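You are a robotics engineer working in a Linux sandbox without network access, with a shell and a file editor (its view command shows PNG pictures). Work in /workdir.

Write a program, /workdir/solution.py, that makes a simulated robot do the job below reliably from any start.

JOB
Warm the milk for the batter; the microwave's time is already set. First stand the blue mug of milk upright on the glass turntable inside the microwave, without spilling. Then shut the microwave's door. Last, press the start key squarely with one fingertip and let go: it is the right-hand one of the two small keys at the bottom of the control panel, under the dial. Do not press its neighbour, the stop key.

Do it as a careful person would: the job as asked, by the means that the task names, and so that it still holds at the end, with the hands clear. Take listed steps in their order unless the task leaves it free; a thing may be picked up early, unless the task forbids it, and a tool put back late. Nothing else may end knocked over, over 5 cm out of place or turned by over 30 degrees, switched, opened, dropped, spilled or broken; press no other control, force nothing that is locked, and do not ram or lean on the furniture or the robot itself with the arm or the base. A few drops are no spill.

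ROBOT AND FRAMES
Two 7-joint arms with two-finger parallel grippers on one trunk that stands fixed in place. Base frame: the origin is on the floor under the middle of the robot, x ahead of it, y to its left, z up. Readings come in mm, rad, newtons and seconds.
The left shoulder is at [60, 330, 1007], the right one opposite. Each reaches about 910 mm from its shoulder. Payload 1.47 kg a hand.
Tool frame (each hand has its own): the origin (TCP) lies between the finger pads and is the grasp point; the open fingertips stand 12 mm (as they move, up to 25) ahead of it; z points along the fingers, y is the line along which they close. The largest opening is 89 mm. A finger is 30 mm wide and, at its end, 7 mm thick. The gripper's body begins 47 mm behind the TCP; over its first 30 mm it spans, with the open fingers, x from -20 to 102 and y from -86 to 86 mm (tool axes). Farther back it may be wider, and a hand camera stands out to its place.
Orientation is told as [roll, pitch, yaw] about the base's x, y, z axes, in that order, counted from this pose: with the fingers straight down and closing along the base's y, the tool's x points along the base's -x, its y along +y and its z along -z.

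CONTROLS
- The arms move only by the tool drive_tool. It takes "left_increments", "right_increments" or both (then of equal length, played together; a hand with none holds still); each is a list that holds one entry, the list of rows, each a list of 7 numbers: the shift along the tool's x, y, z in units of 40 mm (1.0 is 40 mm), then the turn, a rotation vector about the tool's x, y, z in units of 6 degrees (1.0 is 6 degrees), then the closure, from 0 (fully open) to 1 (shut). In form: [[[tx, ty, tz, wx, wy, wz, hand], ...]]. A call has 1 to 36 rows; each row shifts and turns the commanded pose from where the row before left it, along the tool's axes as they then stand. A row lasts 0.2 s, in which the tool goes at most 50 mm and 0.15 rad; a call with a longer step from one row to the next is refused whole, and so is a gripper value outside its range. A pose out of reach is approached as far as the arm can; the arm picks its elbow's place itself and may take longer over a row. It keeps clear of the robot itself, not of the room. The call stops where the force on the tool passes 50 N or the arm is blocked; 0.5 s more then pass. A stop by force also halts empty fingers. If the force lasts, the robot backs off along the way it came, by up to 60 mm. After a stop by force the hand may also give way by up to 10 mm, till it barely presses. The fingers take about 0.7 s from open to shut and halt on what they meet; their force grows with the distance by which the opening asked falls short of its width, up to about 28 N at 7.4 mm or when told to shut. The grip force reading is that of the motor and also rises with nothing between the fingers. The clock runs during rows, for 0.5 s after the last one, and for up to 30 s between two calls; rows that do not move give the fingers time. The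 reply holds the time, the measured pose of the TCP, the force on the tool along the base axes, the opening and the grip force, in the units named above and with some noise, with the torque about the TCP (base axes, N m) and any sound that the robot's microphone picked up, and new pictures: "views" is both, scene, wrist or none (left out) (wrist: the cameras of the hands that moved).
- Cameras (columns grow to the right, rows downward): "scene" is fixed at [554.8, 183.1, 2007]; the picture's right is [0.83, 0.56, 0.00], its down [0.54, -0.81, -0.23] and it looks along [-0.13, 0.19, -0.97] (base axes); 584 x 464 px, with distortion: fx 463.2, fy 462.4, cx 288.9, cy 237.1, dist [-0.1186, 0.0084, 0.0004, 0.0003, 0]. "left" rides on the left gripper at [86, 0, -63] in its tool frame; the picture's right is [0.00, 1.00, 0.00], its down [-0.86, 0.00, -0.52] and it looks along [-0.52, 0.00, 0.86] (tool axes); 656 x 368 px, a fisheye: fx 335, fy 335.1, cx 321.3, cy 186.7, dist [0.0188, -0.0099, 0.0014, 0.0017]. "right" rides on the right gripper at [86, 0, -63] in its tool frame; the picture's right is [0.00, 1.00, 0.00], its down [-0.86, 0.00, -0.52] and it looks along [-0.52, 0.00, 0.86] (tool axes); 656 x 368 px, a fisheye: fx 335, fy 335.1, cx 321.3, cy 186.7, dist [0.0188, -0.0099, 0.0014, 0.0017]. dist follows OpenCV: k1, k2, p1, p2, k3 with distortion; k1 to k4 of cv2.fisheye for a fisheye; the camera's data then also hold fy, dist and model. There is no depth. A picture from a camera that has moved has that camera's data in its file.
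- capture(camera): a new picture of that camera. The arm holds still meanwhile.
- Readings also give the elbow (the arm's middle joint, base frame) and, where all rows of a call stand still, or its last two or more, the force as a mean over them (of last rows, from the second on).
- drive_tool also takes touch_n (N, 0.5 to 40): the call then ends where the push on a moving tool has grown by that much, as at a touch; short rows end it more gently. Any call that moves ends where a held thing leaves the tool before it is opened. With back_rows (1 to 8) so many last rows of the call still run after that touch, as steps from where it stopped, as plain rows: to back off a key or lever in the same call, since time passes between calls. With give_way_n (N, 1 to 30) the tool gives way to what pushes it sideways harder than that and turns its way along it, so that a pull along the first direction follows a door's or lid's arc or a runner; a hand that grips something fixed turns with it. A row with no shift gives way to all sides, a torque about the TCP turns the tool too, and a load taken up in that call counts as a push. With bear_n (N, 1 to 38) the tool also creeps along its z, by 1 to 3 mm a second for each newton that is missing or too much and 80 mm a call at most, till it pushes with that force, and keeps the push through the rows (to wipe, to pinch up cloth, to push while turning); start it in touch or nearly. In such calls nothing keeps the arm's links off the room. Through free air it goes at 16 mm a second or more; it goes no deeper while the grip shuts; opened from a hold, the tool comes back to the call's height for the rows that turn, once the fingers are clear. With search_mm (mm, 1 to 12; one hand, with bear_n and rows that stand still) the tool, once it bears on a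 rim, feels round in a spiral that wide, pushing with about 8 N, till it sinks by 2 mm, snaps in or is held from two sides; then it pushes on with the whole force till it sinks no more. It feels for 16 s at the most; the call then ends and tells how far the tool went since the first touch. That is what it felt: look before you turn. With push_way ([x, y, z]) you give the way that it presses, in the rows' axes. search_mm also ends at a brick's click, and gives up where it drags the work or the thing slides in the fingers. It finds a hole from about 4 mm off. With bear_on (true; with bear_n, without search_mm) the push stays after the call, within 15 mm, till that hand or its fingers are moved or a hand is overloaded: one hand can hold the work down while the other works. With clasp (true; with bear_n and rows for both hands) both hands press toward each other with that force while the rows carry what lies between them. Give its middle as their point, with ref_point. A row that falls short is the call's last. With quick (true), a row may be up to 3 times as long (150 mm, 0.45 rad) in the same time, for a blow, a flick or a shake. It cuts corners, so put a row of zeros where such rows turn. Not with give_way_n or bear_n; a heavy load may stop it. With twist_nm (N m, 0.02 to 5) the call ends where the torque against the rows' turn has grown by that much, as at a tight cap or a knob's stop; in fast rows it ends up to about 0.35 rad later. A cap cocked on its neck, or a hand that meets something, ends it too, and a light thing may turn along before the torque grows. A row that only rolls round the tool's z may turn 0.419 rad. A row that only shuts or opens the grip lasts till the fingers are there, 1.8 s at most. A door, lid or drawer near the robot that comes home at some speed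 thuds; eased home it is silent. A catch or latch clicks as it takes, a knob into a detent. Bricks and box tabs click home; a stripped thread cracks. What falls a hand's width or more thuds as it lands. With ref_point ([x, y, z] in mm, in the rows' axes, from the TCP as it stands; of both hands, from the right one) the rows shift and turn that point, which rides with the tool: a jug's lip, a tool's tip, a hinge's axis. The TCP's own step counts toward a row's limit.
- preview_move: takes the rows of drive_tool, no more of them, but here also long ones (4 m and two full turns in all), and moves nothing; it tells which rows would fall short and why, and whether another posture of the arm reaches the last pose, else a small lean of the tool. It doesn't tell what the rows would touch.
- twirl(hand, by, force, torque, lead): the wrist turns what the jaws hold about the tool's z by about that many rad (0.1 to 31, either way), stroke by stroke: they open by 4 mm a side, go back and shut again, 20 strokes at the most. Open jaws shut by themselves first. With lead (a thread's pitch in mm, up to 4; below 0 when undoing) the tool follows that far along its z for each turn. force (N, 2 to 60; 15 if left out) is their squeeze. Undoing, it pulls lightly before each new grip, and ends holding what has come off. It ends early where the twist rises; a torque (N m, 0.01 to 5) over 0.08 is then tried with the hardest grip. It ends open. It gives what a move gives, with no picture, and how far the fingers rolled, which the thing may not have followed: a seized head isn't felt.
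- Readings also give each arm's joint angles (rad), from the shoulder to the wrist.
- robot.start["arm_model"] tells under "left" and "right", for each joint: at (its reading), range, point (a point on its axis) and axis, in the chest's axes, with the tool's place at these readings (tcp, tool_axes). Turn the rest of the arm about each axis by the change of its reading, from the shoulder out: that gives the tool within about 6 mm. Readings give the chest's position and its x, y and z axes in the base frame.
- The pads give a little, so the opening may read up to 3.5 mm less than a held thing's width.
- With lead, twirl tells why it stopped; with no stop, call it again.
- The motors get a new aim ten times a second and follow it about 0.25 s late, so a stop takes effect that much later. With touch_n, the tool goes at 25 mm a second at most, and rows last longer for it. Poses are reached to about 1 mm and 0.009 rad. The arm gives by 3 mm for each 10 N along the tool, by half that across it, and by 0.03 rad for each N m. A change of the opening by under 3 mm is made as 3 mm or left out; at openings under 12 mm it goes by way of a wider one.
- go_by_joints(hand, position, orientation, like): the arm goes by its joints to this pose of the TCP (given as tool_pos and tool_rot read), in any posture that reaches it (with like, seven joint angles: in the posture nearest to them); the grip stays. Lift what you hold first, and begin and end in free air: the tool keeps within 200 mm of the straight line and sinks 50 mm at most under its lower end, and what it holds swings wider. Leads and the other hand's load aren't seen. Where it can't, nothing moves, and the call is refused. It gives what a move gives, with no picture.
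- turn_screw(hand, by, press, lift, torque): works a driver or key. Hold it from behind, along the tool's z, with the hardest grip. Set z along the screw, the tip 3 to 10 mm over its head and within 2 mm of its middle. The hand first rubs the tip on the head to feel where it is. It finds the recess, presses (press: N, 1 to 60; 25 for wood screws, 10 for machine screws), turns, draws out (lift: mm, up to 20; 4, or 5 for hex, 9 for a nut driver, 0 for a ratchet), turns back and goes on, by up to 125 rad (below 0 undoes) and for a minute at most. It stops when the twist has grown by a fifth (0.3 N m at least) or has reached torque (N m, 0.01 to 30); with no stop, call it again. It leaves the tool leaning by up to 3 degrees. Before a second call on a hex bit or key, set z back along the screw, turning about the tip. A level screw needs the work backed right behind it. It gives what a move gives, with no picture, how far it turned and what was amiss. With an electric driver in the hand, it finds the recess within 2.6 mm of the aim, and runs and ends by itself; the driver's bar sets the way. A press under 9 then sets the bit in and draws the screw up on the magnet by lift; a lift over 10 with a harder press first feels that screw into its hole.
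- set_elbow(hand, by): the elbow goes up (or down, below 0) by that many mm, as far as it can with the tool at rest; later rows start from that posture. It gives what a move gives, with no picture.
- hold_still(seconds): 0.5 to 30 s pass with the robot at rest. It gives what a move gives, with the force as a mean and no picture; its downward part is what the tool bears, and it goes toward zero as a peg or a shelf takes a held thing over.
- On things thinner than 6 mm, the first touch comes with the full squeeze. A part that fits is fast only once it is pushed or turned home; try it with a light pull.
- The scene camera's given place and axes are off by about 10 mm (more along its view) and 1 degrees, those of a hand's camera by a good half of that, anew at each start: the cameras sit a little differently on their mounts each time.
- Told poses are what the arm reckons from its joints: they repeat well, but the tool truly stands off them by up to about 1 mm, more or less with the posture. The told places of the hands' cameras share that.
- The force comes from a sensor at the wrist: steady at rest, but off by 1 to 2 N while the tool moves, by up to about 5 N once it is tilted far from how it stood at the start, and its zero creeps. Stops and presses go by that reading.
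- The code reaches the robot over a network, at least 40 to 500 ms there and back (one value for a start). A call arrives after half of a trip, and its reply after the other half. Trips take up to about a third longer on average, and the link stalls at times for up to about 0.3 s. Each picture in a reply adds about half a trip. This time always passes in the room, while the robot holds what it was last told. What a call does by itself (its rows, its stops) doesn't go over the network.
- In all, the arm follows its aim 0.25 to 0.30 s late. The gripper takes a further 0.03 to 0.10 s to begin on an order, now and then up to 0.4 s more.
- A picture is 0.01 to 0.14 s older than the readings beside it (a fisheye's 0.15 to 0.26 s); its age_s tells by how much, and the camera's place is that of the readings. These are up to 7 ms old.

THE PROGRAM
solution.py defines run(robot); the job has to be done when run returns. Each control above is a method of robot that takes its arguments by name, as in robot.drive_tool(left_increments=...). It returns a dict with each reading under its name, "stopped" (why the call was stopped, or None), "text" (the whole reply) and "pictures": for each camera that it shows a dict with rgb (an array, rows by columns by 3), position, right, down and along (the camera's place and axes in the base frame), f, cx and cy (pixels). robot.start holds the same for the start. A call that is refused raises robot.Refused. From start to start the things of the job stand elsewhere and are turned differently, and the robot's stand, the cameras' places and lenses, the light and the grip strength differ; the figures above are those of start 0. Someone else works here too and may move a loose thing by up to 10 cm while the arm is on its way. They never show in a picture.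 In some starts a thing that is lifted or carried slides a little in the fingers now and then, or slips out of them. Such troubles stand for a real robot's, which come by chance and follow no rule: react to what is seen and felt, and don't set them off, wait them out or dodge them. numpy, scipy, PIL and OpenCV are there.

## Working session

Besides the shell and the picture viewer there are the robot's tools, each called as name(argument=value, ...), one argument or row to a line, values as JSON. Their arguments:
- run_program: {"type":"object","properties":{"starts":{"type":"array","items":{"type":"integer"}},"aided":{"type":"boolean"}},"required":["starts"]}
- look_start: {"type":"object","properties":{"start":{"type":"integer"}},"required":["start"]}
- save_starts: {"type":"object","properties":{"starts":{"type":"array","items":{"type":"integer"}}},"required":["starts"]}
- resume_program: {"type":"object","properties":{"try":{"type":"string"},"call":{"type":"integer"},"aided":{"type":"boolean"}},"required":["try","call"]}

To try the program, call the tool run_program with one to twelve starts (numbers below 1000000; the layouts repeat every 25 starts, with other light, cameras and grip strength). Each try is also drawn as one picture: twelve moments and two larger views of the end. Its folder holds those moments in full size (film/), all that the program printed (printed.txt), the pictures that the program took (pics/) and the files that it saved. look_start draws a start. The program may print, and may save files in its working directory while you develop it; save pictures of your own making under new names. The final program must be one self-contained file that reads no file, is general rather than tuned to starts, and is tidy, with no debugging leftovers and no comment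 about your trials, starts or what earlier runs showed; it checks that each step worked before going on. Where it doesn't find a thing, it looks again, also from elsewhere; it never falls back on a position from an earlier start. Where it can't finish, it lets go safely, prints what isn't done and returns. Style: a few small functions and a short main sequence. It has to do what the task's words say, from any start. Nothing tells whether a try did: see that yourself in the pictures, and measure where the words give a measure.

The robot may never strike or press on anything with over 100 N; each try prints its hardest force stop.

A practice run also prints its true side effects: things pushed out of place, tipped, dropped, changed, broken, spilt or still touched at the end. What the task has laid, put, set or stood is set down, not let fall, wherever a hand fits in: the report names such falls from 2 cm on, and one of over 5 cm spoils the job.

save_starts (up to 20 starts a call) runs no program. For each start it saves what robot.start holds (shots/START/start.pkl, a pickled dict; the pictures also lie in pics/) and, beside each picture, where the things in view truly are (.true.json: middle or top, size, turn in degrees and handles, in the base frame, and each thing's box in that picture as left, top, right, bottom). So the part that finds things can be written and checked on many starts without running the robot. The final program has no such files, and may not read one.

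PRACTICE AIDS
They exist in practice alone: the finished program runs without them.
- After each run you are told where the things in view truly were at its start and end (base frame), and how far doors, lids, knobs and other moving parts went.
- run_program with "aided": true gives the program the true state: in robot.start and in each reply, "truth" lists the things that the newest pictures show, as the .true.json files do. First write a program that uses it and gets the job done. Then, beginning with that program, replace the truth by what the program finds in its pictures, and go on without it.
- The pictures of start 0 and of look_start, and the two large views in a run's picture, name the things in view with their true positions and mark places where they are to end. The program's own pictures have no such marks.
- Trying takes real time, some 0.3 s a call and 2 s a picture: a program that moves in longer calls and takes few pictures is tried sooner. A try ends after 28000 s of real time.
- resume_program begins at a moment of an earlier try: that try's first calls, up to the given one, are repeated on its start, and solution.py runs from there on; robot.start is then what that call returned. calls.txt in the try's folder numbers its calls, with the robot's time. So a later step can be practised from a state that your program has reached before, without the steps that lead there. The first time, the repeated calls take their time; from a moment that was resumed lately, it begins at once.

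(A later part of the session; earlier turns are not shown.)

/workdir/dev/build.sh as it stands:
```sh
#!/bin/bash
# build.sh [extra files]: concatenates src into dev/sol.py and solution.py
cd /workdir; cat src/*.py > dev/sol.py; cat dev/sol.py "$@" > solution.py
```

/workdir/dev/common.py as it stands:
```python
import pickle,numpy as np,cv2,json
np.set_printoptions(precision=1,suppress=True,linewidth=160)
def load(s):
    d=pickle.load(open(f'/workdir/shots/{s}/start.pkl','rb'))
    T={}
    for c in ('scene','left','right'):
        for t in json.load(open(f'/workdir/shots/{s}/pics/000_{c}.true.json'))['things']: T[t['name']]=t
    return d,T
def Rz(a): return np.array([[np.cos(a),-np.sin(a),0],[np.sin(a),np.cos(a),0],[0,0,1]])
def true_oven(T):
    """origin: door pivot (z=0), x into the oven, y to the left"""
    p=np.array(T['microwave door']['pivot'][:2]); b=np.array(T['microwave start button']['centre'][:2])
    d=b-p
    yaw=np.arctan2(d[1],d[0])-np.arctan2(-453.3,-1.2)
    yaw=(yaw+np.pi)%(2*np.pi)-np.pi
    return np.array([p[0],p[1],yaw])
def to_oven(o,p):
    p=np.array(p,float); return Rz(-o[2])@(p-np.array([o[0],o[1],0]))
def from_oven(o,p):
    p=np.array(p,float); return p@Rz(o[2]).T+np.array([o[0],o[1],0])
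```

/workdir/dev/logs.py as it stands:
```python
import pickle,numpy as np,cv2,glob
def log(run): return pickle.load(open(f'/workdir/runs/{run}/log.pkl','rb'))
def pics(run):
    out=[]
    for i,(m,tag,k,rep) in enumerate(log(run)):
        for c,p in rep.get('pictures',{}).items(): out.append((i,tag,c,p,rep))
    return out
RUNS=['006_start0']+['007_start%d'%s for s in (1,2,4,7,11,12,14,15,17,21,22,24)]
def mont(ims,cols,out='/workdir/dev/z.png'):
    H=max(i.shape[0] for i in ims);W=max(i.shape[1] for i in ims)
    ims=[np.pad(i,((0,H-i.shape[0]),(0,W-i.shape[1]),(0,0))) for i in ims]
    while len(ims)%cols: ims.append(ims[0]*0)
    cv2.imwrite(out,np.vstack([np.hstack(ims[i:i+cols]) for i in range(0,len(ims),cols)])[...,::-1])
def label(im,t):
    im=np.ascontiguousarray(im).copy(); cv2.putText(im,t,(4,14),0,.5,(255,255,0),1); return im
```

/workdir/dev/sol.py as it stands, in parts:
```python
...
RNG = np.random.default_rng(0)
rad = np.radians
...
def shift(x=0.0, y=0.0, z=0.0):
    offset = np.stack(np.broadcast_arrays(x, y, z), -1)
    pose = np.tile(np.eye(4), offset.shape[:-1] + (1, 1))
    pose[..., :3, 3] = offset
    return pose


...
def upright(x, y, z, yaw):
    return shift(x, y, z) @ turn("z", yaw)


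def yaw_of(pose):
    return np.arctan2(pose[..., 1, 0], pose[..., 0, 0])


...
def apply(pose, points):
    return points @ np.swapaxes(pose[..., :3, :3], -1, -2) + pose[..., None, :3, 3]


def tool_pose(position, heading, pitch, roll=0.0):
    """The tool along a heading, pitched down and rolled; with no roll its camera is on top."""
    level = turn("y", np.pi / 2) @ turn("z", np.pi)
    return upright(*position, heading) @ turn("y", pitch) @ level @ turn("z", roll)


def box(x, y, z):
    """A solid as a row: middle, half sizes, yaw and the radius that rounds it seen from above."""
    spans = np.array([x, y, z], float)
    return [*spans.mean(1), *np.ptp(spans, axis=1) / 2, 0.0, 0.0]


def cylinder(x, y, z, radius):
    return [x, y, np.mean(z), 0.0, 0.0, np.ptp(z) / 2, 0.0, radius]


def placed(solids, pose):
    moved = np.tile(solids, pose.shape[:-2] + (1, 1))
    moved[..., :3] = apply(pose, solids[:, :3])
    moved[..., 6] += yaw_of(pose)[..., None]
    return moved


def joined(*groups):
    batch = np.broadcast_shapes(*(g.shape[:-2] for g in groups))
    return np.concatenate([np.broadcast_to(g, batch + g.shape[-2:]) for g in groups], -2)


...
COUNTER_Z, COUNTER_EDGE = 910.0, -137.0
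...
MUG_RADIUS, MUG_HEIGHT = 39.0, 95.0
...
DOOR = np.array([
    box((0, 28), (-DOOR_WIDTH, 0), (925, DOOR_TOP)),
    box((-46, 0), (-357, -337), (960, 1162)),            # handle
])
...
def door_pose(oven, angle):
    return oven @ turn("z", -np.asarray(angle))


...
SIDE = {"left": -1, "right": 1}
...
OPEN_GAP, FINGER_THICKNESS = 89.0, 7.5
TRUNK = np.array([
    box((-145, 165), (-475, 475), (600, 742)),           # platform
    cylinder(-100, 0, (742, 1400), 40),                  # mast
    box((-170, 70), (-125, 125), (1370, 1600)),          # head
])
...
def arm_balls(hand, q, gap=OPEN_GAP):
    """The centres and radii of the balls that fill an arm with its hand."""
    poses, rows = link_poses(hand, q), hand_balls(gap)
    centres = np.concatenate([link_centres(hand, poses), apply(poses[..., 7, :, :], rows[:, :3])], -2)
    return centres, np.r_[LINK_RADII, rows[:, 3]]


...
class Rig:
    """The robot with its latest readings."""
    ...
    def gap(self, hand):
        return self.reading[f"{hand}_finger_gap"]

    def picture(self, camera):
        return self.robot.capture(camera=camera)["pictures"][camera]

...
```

View /workdir/dev/z.png

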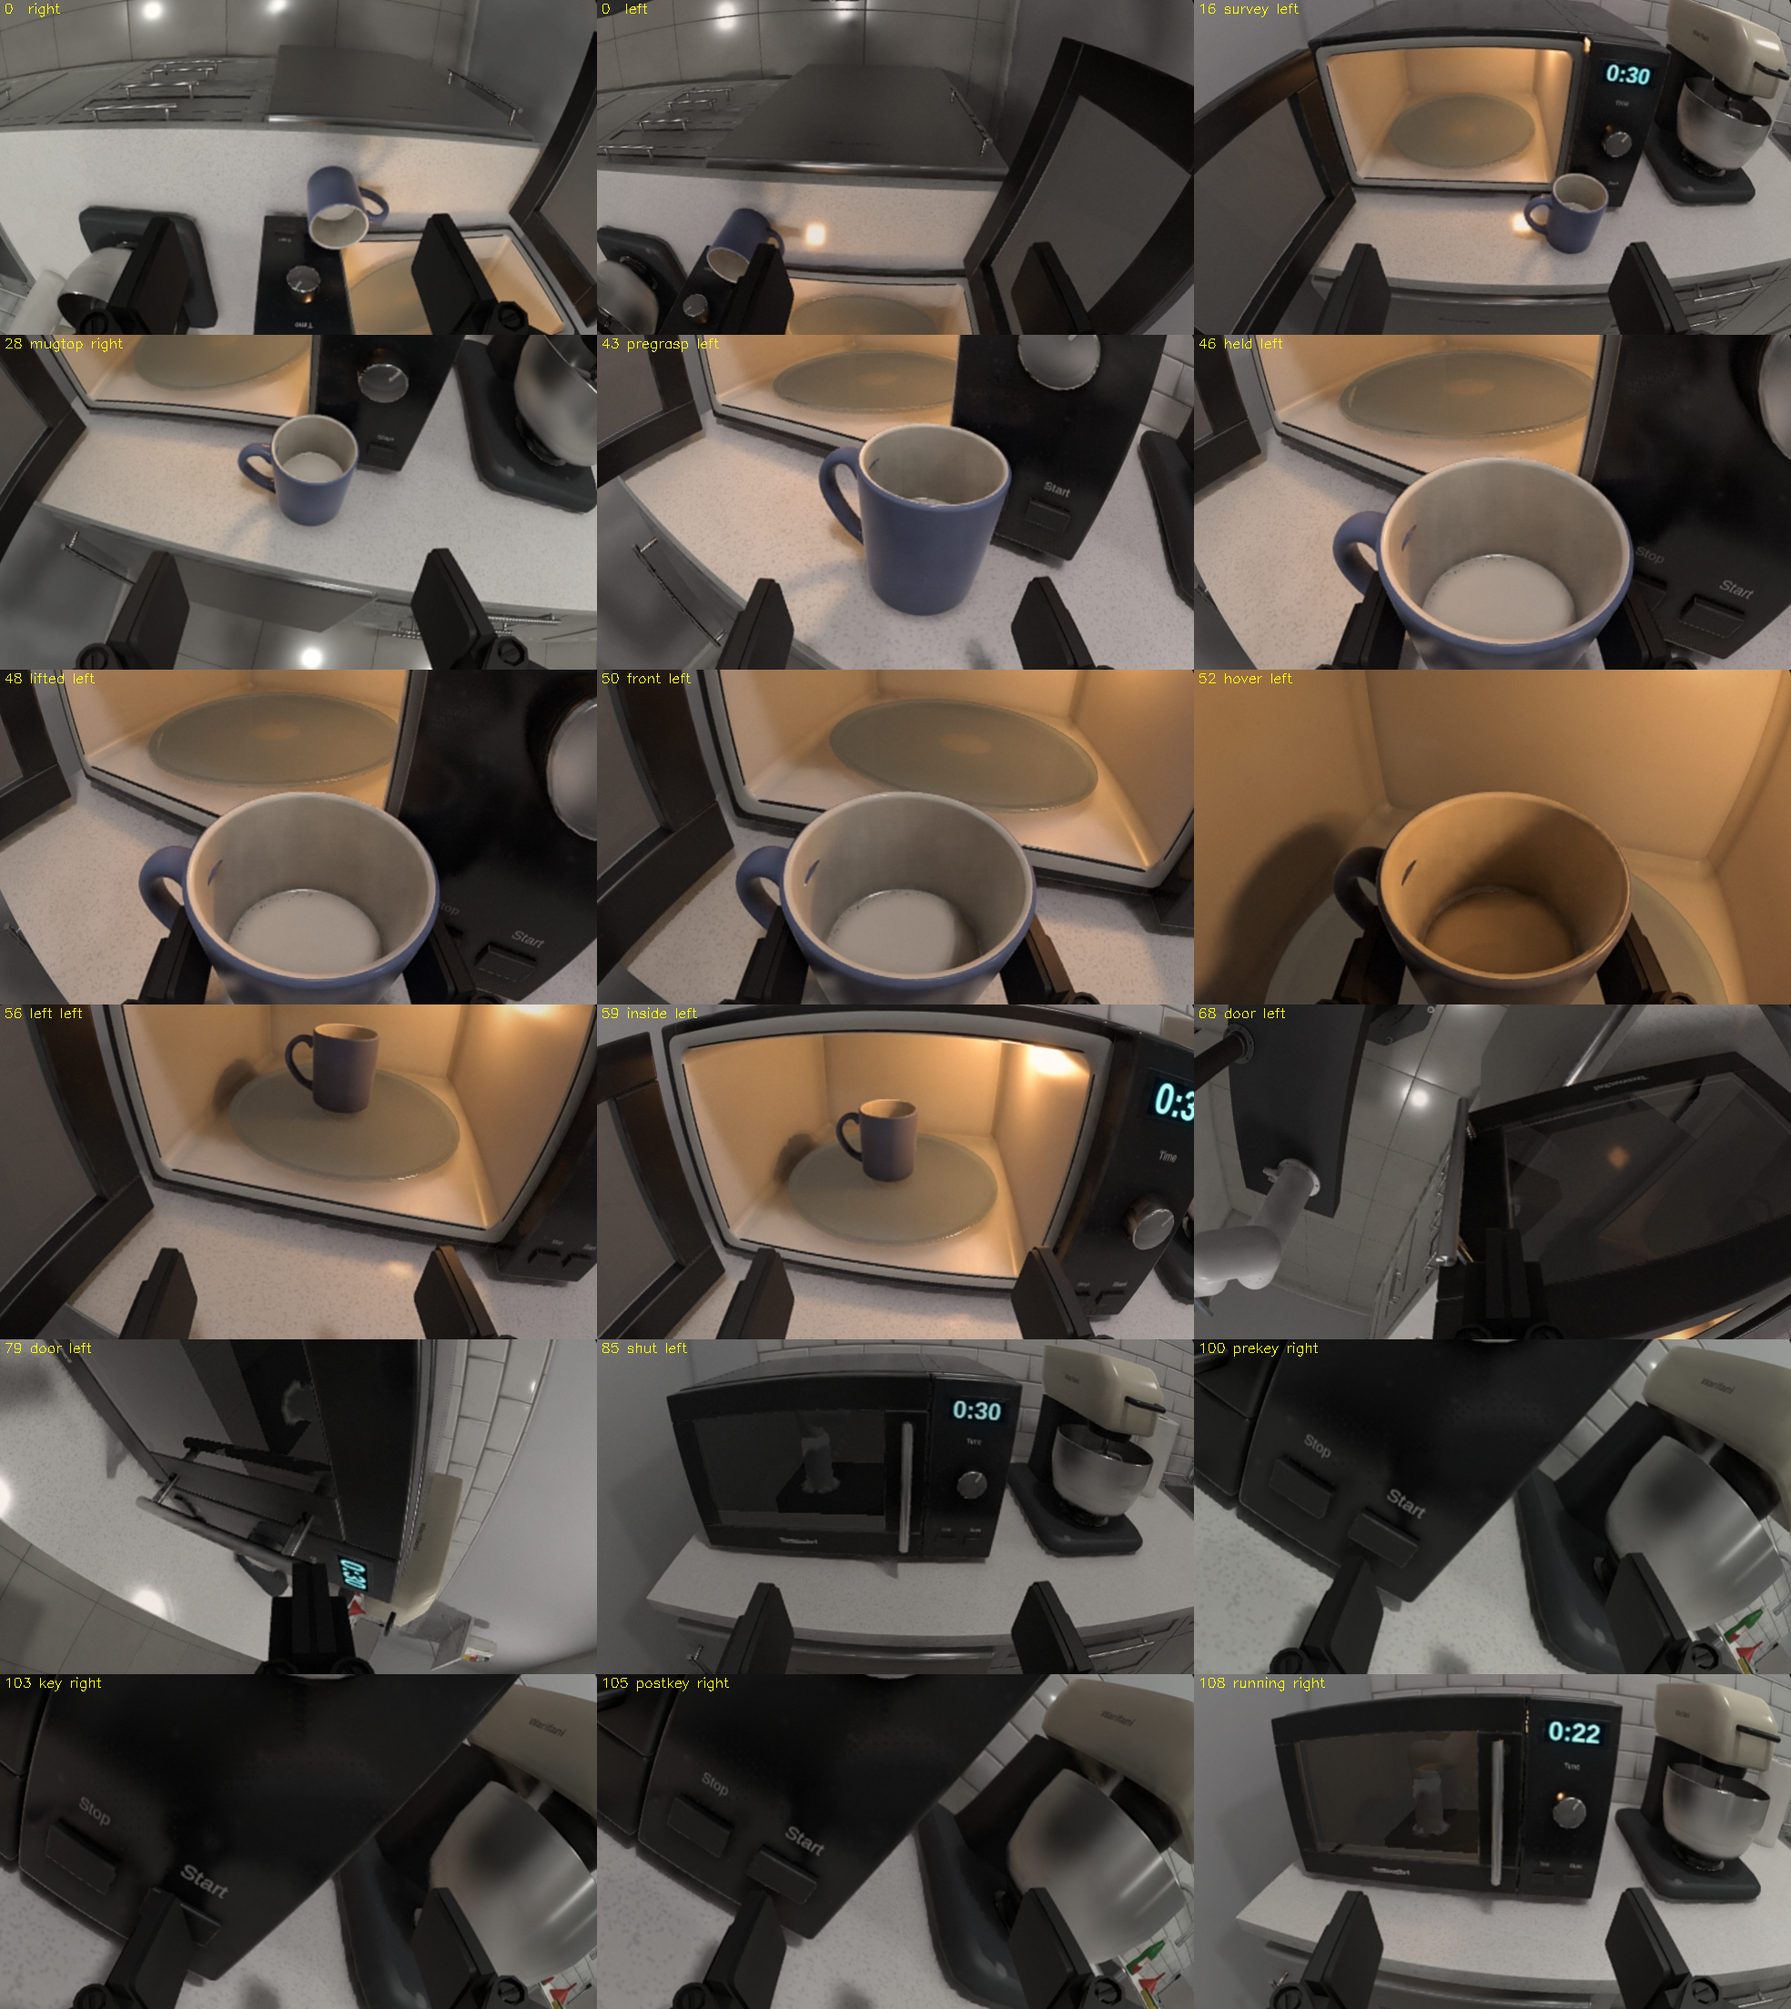

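```bash
cd /workdir; cat > src/30_vision.py <<'EOF'


# ---------------------------------------------------------------- seeing

PLAIN, DARK, BRIGHT, WARM, UNSURE, BLUE = range(6)
BRIGHTNESS = np.array([1, 0, 2, 2, np.nan, 0])
OVEN_LOOKS = np.array([
    box((31, 385), (-485.6, 1.5), (924.5, 1197.5)),      # body
    box((1.5, 31), (-485.6, -376.5), (924.5, 1197.5)),   # control panel
    box((30.8, 31), (-376.5, -8.7), (932, 1186.6)),      # frame of the mouth
    box((30.6, 31), (-364, -27.5), (950, 1172)),         # lit mouth
    box((COUNTER_EDGE, 440), (-1100, 20), (909.8, COUNTER_Z)),
    box((5, 450), (-1150, -590), (909, 1270)),           # mixer and paper towel
])
OVEN_SHADES = [DARK, DARK, BRIGHT, WARM, BRIGHT, UNSURE]
FINGER_LOOKS = np.array([box((-14.8, 14.8), side * np.array([44.9, 52.4]), (-20, 10.1)) for side in (1, -1)]
                        + [box((-20, 20), side * np.array([44, 65]), (-40, -4)) for side in (1, -1)])
FINGER_SHADES = [DARK, DARK, UNSURE, UNSURE]
MUG_LOOKS = np.array([
    cylinder(0, 0, (0, MUG_HEIGHT - 0.5), MUG_RADIUS),
    cylinder(0, 0, (94, MUG_HEIGHT), 37.3),              # white inside
    box((39, 68), (-6, 6), (76, 86)), box((65, 76), (-6, 6), (42, 80)), box((39, 68), (-6, 6), (22, 42)),
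])
MUG_SHADES = [BLUE, BRIGHT, BLUE, BLUE, BLUE]
MOUNT_PLAY = {"scene": np.array([7, 7, 14, 0.012, 0.012, 0.012]),
              "left": np.array([4, 4, 8, 0.008, 0.008, 0.008]),
              "right": np.array([4, 4, 8, 0.008, 0.008, 0.008])}


def unit(vectors):
    return vectors / np.linalg.norm(vectors, axis=-1, keepdims=True)


def nudge(numbers):
    """The pose that shifts by the first three numbers and turns by the last three."""
    pose = shift(*np.moveaxis(numbers[..., :3], -1, 0))
    pose[..., :3, :3] = Rotation.from_rotvec(numbers[..., 3:]).as_matrix()
    return pose


def cast(eye, rays, solids, shades):
    """The shade of the first solid that each ray meets."""
    solids = np.moveaxis(solids.astype(np.float32)[..., None], -2, 0)
    dx, dy, dz = np.moveaxis(rays.astype(np.float32)[..., None, :, :], -1, 0)
    x, y, z = (np.float32(eye[k]) - solids[k] for k in range(3))
    cos, sin, radius = np.cos(solids[6]), np.sin(solids[6]), solids[7]
    near, far = 0, np.inf
    with np.errstate(all="ignore"):
        for start, way, half in ((cos * x + sin * y, cos * dx + sin * dy, solids[3] + radius),
                                 (cos * y - sin * x, cos * dy - sin * dx, solids[4] + radius),
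                                 (z, dz, solids[5])):
            middle, half = -start / way, half / abs(way)
            near, far = np.maximum(near, middle - half), np.minimum(far, middle + half)
        if radius.any():
            flat = dx * dx + dy * dy
            middle = -(x * dx + y * dy) / flat
            half = np.where(radius > 0, np.sqrt(radius ** 2 * flat - (x * dy - y * dx) ** 2) / flat, np.inf)
            near, far = np.maximum(near, middle - half), np.minimum(far, middle + half)
    near = np.where(near < far, near, np.inf)
    return np.where(np.isfinite(near.min(-2)), np.array(shades)[near.argmin(-2)], PLAIN)


def sample(image, pixels):
    return map_coordinates(image, [pixels[..., 1], pixels[..., 0]], order=1, cval=np.nan)


class View:
    """A picture with its camera's pose, and what of it the robot's own body leaves clear."""

    def __init__(self, camera, picture, rig, mounts):
        self.camera, self.mounts, self.dist = camera, mounts, np.array(picture["dist"], float)
        self.fisheye = picture["model"] == "fisheye"
        self.lens = np.array([[picture["f"], 0, picture["cx"]], [0, picture["fy"], picture["cy"]], [0, 0, 1]])
        self.told = np.eye(4)
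        self.told[:3] = np.column_stack([picture[key] for key in ("right", "down", "along", "position")])
        self.open_hand = rig.pose(camera) if camera in SIDE and rig.gap(camera) > OPEN_GAP - 2 else None
        red, green, blue = np.moveaxis(cv2.GaussianBlur(picture["rgb"].astype(np.float32), (0, 0), 0.8), 2, 0)
        grey = (red + green + blue) / 3
        self.grey = grey / max(np.percentile(grey, 90), 1)
        self.blue, self.warm = (tint - np.median(tint) for tint in
                                (np.log((blue + 20) / (green + 20)), np.log((red + 20) / (blue + 20))))
        self.clear = self.clear_of_robot(rig)
        self.door = None

    @property
    def pose(self):
        return self.told @ nudge(self.mounts[self.camera])

    def project(self, points, pose=None):
        pose = self.pose if pose is None else pose
        x, y, z = np.moveaxis((points - pose[:3, 3]) @ pose[:3, :3], -1, 0)
        k, off_axis = self.dist, np.hypot(x, y) + 1e-9
        if self.fisheye:
            angle = np.minimum(np.arctan2(off_axis, z), 1.5)
            scale = angle * np.polyval([*k[::-1], 1], angle ** 2) / off_axis
            u, v = x * scale, y * scale
        else:
            x, y = x / np.maximum(z, off_axis / 1.3), y / np.maximum(z, off_axis / 1.3)
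            r2 = x * x + y * y
            scale = np.polyval([k[4], k[1], k[0], 1], r2) + 2 * k[2] * y + 2 * k[3] * x
            u, v = x * scale + k[3] * r2, y * scale + k[2] * r2
        return np.stack([u, v], -1) * np.diag(self.lens)[:2] + self.lens[:2, 2]

    def rays(self, pixels):
        undistort = cv2.fisheye.undistortPoints if self.fisheye else cv2.undistortPoints
        flat = undistort(pixels.reshape(-1, 1, 2).astype(float), self.lens, self.dist)[:, 0]
        return unit(np.c_[flat, np.ones(len(flat))]) @ self.pose[:3, :3].T

    def grid(self, spacing):
        rows, columns = self.grey.shape
        return np.stack(np.meshgrid(np.arange(spacing / 2, columns - 1, spacing),
                                    np.arange(spacing / 2, rows - 1, spacing)), -1)

    def clear_of_robot(self, rig):
        pixels, eye = self.grid(4), self.pose[:3, 3]
        rays = self.rays(pixels)
        clear = cast(eye, rays, TRUNK, [DARK] * len(TRUNK)) == PLAIN
        for hand in SIDE:
            centres, radii = arm_balls(hand, rig.q[hand], rig.gap(hand))
            distances = np.linalg.norm(centres - eye, axis=1)
            sines = (radii + 6 + distances / 60) / distances
            seen = sines < 0.8
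            clear &= (rays @ unit(centres - eye)[seen].T < np.sqrt(1 - sines[seen] ** 2)).all(1)
        return cv2.resize(np.float32(clear).reshape(pixels.shape[:2]), self.grey.shape[::-1])

    def evidence(self, spacing):
        """Rays through clear pixels, and how much each pixel speaks for each shade."""
        pixels = self.grid(spacing).reshape(-1, 2)
        pixels = pixels[sample(self.clear, pixels) > 0.5]
        grey, warm = sample(self.grey, pixels), sample(self.warm, pixels)
        ramp = lambda values, levels: np.interp(values, levels[::2], levels[1::2])
        table = np.zeros((len(BRIGHTNESS), len(pixels)))
        table[DARK] = ramp(grey, (0.3, 1, 0.55, -1.5))
        table[BRIGHT] = ramp(grey, (0.35, -1.5, 0.7, 0.7))
        table[WARM] = np.minimum(ramp(warm, (0.05, -1, 0.3, 3)), ramp(grey, (0.2, -1.5, 0.45, 3)))
        return self.rays(pixels), table * spacing ** 2 / self.grey.size


def best_fit(score, guesses, spread, rounds=9):
    """The row of numbers with the highest score, sought ever closer round the best guesses."""
    for scale in 0.62 ** np.arange(rounds):
        scores = np.concatenate([score(some) for some in np.array_split(guesses, len(guesses) // 30 + 1)])
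        best = guesses[np.argsort(-scores)[:12]]
        guesses = np.repeat(best, 14, 0)
        guesses = np.vstack([best, guesses + scale * RNG.normal(0, spread, guesses.shape)])
    return best[0], scores.max()


def oven_scorer(views, spacing):
    """A function that tells how well ovens with their doors at given angles match the views."""
    evidence = [(view.pose[:3, 3], *view.evidence(spacing)) for view in views]

    def score(ovens, doors):
        solids = joined(placed(OVEN_LOOKS, ovens), placed(DOOR[:1], door_pose(ovens, doors)))
        return sum(table[cast(eye, rays, solids, OVEN_SHADES + [DARK]), np.arange(len(rays))].sum(-1)
                   for eye, rays, table in evidence)

    return score


def search_oven(views):
    """The oven's pose and its door's angle, roughly, wherever it faces the robot."""
    score = oven_scorer(views, 18)
    ovens = lambda rows: upright(rows[..., 0], rows[..., 1], 0, rows[..., 2]) @ shift(-100, 240)
    guesses = RNG.uniform((300, -900, -1.4, 1.2), (1100, 900, 1.4, 1.9), (5000, 4))
    row, _ = best_fit(lambda rows: score(ovens(rows), rows[:, 3]), guesses, (40, 40, 0.12, 0.15))
    return ovens(row), row[3]


def door_angle(views, oven):
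    angles = rad(np.arange(0, 125, 0.5))
    score = oven_scorer(views, 6)
    return angles[np.concatenate([score(oven, some) for some in np.array_split(angles, 25)]).argmax()]


def box_edges(solids, spacing):
    """Points along the edges of unturned boxes, and the edges' directions."""
    points, ways = [], []
    for solid in solids:
        for way, a, b in ((np.roll([1, 0, 0], k), np.roll([0, 1, 0], k), np.roll([0, 0, 1], k)) for k in range(3)):
            length = solid[3:6] @ way
            along = np.arange(spacing / 2 - length, length - spacing / 2, spacing)[:, None] * way
            points += [solid[:3] + solid[3:6] * corner + along for corner in (a + b, a - b, b - a, -a - b)]
            ways += [np.tile(way, (4 * len(along), 1))]
    return np.vstack(points), np.vstack(ways)


def match_edges(view, frame, edges, solids, shades, reach, masked):
    """Those points of the edges that part two shades, where the picture has them, and their normals."""
    points, ways = edges
    pose = np.linalg.inv(frame) @ view.pose
    sight = points - pose[:3, 3]
    aside = 0.15 * unit(np.cross(ways, sight))
    before, beyond = (BRIGHTNESS[cast(pose[:3, 3], sight + side * aside, solids, shades)] for side in (-1, 1))
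    pixels = view.project(points, pose)
    usable = abs(beyond - before) > 0
    usable &= sample(view.clear, pixels) > (0.99 if masked else -1)
    usable = np.flatnonzero(usable)
    usable = usable[np.unique(pixels[usable] // 7, axis=0, return_index=True)[1]]
    points, pixels = points[usable], pixels[usable]
    along = unit(view.project(points + ways[usable], pose) - pixels)
    brighter = view.project(points + aside[usable] * np.sign(beyond - before)[usable, None], pose) - pixels
    normals = unit(brighter - along * (brighter * along).sum(1, keepdims=True))
    offsets = np.arange(-reach - 1, reach + 1.1, 0.25)
    profiles = np.mean([sample(view.grey, (pixels + k * along)[:, None] + offsets[:, None] * normals[:, None])
                        for k in (-2, 0, 2)], 0)
    rises = np.nan_to_num(profiles[:, 8:] - profiles[:, :-8])
    peaks = (rises * (1 - 0.5 * (offsets[4:-4] / reach) ** 2)).argmax(1)
    found = pixels + offsets[4:-4][peaks, None] * normals
    found[rises.max(1) < 0.04] = np.nan
    return points, found, normals


OVEN_EDGES, FINGER_EDGES = box_edges(OVEN_LOOKS[[0, 1, 2, 4]], 5), box_edges(FINGER_LOOKS[:2], 1.5)


def fit_oven(views, oven, mounts, reaches=(12, 7, 4, 3)):
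    """Fit the oven's pose and the cameras' mounts to edges; also tell the share that fit in the last view."""
    play = np.concatenate([MOUNT_PLAY[camera] for camera in mounts])

    def misses(numbers, matches):
        mounts.update(zip(mounts, (numbers[3:] * play).reshape(-1, 6)))
        fitted = oven @ upright(numbers[0], numbers[1], 0, numbers[2] / 300)
        return [((view.project(apply(fitted if frame is None else frame, points)) - found) * normals).sum(1)
                for view, frame, points, found, normals in matches]

    for reach in reaches:
        matches = [(view, view.open_hand, *match_edges(view, view.open_hand, FINGER_EDGES, FINGER_LOOKS,
                                                       FINGER_SHADES, 2 * reach, False))
                   for view in views if view.open_hand is not None]
        for view in views:
            solids = joined(OVEN_LOOKS, placed(DOOR, door_pose(np.eye(4), view.door)) + [0, 0, 0, 6, 6, 4, 0, 0])
            matches.append((view, None, *match_edges(view, oven, OVEN_EDGES, solids,
                                                     OVEN_SHADES + [UNSURE] * 2, reach, True)))

        def costs(numbers):
            ratios = np.nan_to_num(np.concatenate(misses(numbers, matches))) / (0.3 * reach)
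            return np.r_[0.4 * np.sign(ratios) * np.sqrt(np.log1p(ratios ** 2)), numbers[:3] / 200, numbers[3:]]

        start = np.r_[0, 0, 0, np.concatenate(list(mounts.values())) / play]
        numbers = least_squares(costs, start, max_nfev=8).x
        last = misses(numbers, matches)[-1]
        oven = oven @ upright(numbers[0], numbers[1], 0, numbers[2] / 300)
    return oven, (abs(last) < 1.5).sum() / max(len(last), 20)
EOF
cat > dev/vt.py <<'EOF'
import sys,time
import common as C
from sol import *
import logs
np.set_printoptions(precision=1,suppress=True,linewidth=170)
class FakeRobot:
    def __init__(s,d): s.start=d
def true_pose(T):
    p=np.array(T['microwave door']['pivot'][:2]); d=np.array(T['microwave start button']['centre'][:2])-p
    return upright(*p,0,np.arctan2(d[1],d[0])-np.arctan2(-453.4,-1.2))
def true_mug(m): return upright(m['centre'][0],m['centre'][1],m['foot_top_z'][0],rad(m['yaw']))@shift(-19)
def err(true,est):
    d=np.linalg.inv(true)@est; k=apply(d,np.array([[0,-240,0.]]))[0]-[0,-240,0]
    return np.r_[k[:2],np.degrees(yaw_of(d))]
def new_mounts(): return {c:np.zeros(6) for c in MOUNT_PLAY}
def overlay(v,oven,door,rgb,extra=None):
    im=np.ascontiguousarray(rgb).copy(); im=(255*(im/255.)**.7).astype(np.uint8)
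    im[v.clear<.5]=im[v.clear<.5]*[1,.7,.7]
    solids = joined(OVEN_LOOKS, placed(DOOR[:1], door_pose(np.eye(4), door)))
    px=v.grid(1.); l=cast(v.pose[:3,3],v.rays(px),placed(solids,oven),OVEN_SHADES+[DARK]).reshape(px.shape[:2])
    e=np.zeros(im.shape[:2],bool); e[:l.shape[0]-1,:l.shape[1]-1]=(l[1:,:-1]!=l[:-1,:-1])|(l[:-1,1:]!=l[:-1,:-1]); im[e]=[0,255,0]
    return im
EOF
cat > dev/v1.py <<'EOF'
from vt import *
for s in map(int,sys.argv[1:]):
    d,T=C.load(s); rig=Rig(FakeRobot(d)); M=new_mounts(); t=time.time()
    V=[View(c,d['pictures'][c],rig,M) for c in ('left','right','scene')]
    o,door=search_oven(V); tr=true_pose(T); t1=time.time()
    for v in V: v.door=door
    o2,share=fit_oven(V,o,M); t2=time.time(); a=door_angle(V,o2)
    print(s,err(tr,o),'%.0f'%np.degrees(door),err(tr,o2),'%.2f door %.1f'%(share,np.degrees(a)),'t %.1f %.1f %.1f'%(t1-t,t2-t1,time.time()-t2),flush=True)
EOF
dev/build.sh dev/spy.py dev/probe1.py; cd dev; export OMP_NUM_THREADS=1; (python3 v1.py $(seq 0 12) > o1.txt 2>&1 &  python3 v1.py $(seq 13 24) > o2.txt 2>&1; wait); cat o1.txt o2.txt
```

```text
0 [-6.2 -0.3  0.5] 100 [ 0.2 -4.1  0.5] 0.93 door 101.0 t 3.4 0.8 0.8
1 [-0.3 -6.1  1.5] 103 [-0.8  0.5  0. ] 0.99 door 100.0 t 3.7 1.0 0.6
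2 [-1.  -1.2 -0.9] 98 [ 1.2  0.1 -0.1] 0.93 door 100.0 t 3.0 1.5 1.2
3 [  4.5 -23.5   0.6] 105 [-2.3 -5.9  0.4] 0.86 door 100.5 t 2.9 0.9 0.8
4 [ 8.1 -4.3  1.2] 99 [2.3 1.  0.6] 0.84 door 100.0 t 1.9 1.1 1.2
5 [-7.8 -3.7 -1.7] 96 [2.6 1.  0.1] 0.86 door 99.5 t 3.4 0.5 0.7
6 [15.3 16.6  0.6] 98 [4.6 7.  0.1] 0.92 door 99.0 t 2.7 0.5 0.6
7 [  0.4 -22.9   0.6] 104 [ 2.8  0.2 -0.2] 0.95 door 100.5 t 3.6 1.1 0.8
8 [2.9 3.6 0.5] 101 [3.1 0.6 0.4] 0.95 door 100.0 t 3.0 0.7 0.7
9 [-1.4  2.8  0.8] 98 [-3.6 -3.8  0.4] 0.94 door 101.0 t 1.9 0.5 0.6
10 [-12.2  -5.7   1. ] 100 [-4.7 -3.8  0.6] 0.78 door 99.5 t 2.4 1.1 1.0
11 [-1.8  0.9 -0. ] 99 [ 1.4 -1.2  0.2] 0.87 door 99.5 t 2.1 0.7 0.7
12 [ 1.5 12.6 -0.7] 99 [2.5 1.1 0. ] 0.82 door 100.5 t 3.3 0.6 1.0
13 [-0.6 -2.3  0.4] 99 [ 1.  -1.   0.2] 0.86 door 100.0 t 2.9 1.3 1.6
14 [-7.3 -0.6 -1.4] 98 [ 1.7 -1.3  0. ] 0.82 door 100.0 t 4.3 0.8 0.7
15 [10.5  6.  -0.2] 100 [ 1.3 -2.8 -0.1] 0.90 door 100.5 t 3.0 0.8 1.0
16 [-3.2 20.2  1.7] 98 [0.2 2.2 0.5] 0.94 door 99.5 t 2.3 0.7 0.7
17 [-2.4 -0.9 -1.1] 100 [ 0.9 -1.5  0.1] 0.66 door 101.5 t 3.4 1.0 1.3
18 [-2.5  3.  -0.1] 95 [-0.8 -0.9  0.1] 0.97 door 99.5 t 3.3 0.7 0.6
19 [-4.5 -8.4  0.1] 98 [-1.1  0.   0.3] 0.90 door 100.0 t 2.9 1.0 1.0
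20 [-0.1  0.8 -1.7] 100 [ 4.1 -3.  -0.2] 0.96 door 100.5 t 3.0 1.0 0.8
21 [19.3 24.7 -0.7] 96 [1.9 9.4 0. ] 0.93 door 99.5 t 3.2 0.6 0.7
22 [ 5.1 -1.1  0.3] 110 [ 0.6 -1.8  0.2] 0.95 door 101.5 t 2.3 0.9 0.7
23 [-1.8  7.6 -1.5] 98 [ 2.3  2.4 -0.1] 0.82 door 100.0 t 2.5 0.8 0.6
24 [-3.2 -0.7  0.4] 100 [ 0.  -2.9  0.1] 0.93 door 100.0 t 2.8 0.6 0.7
```

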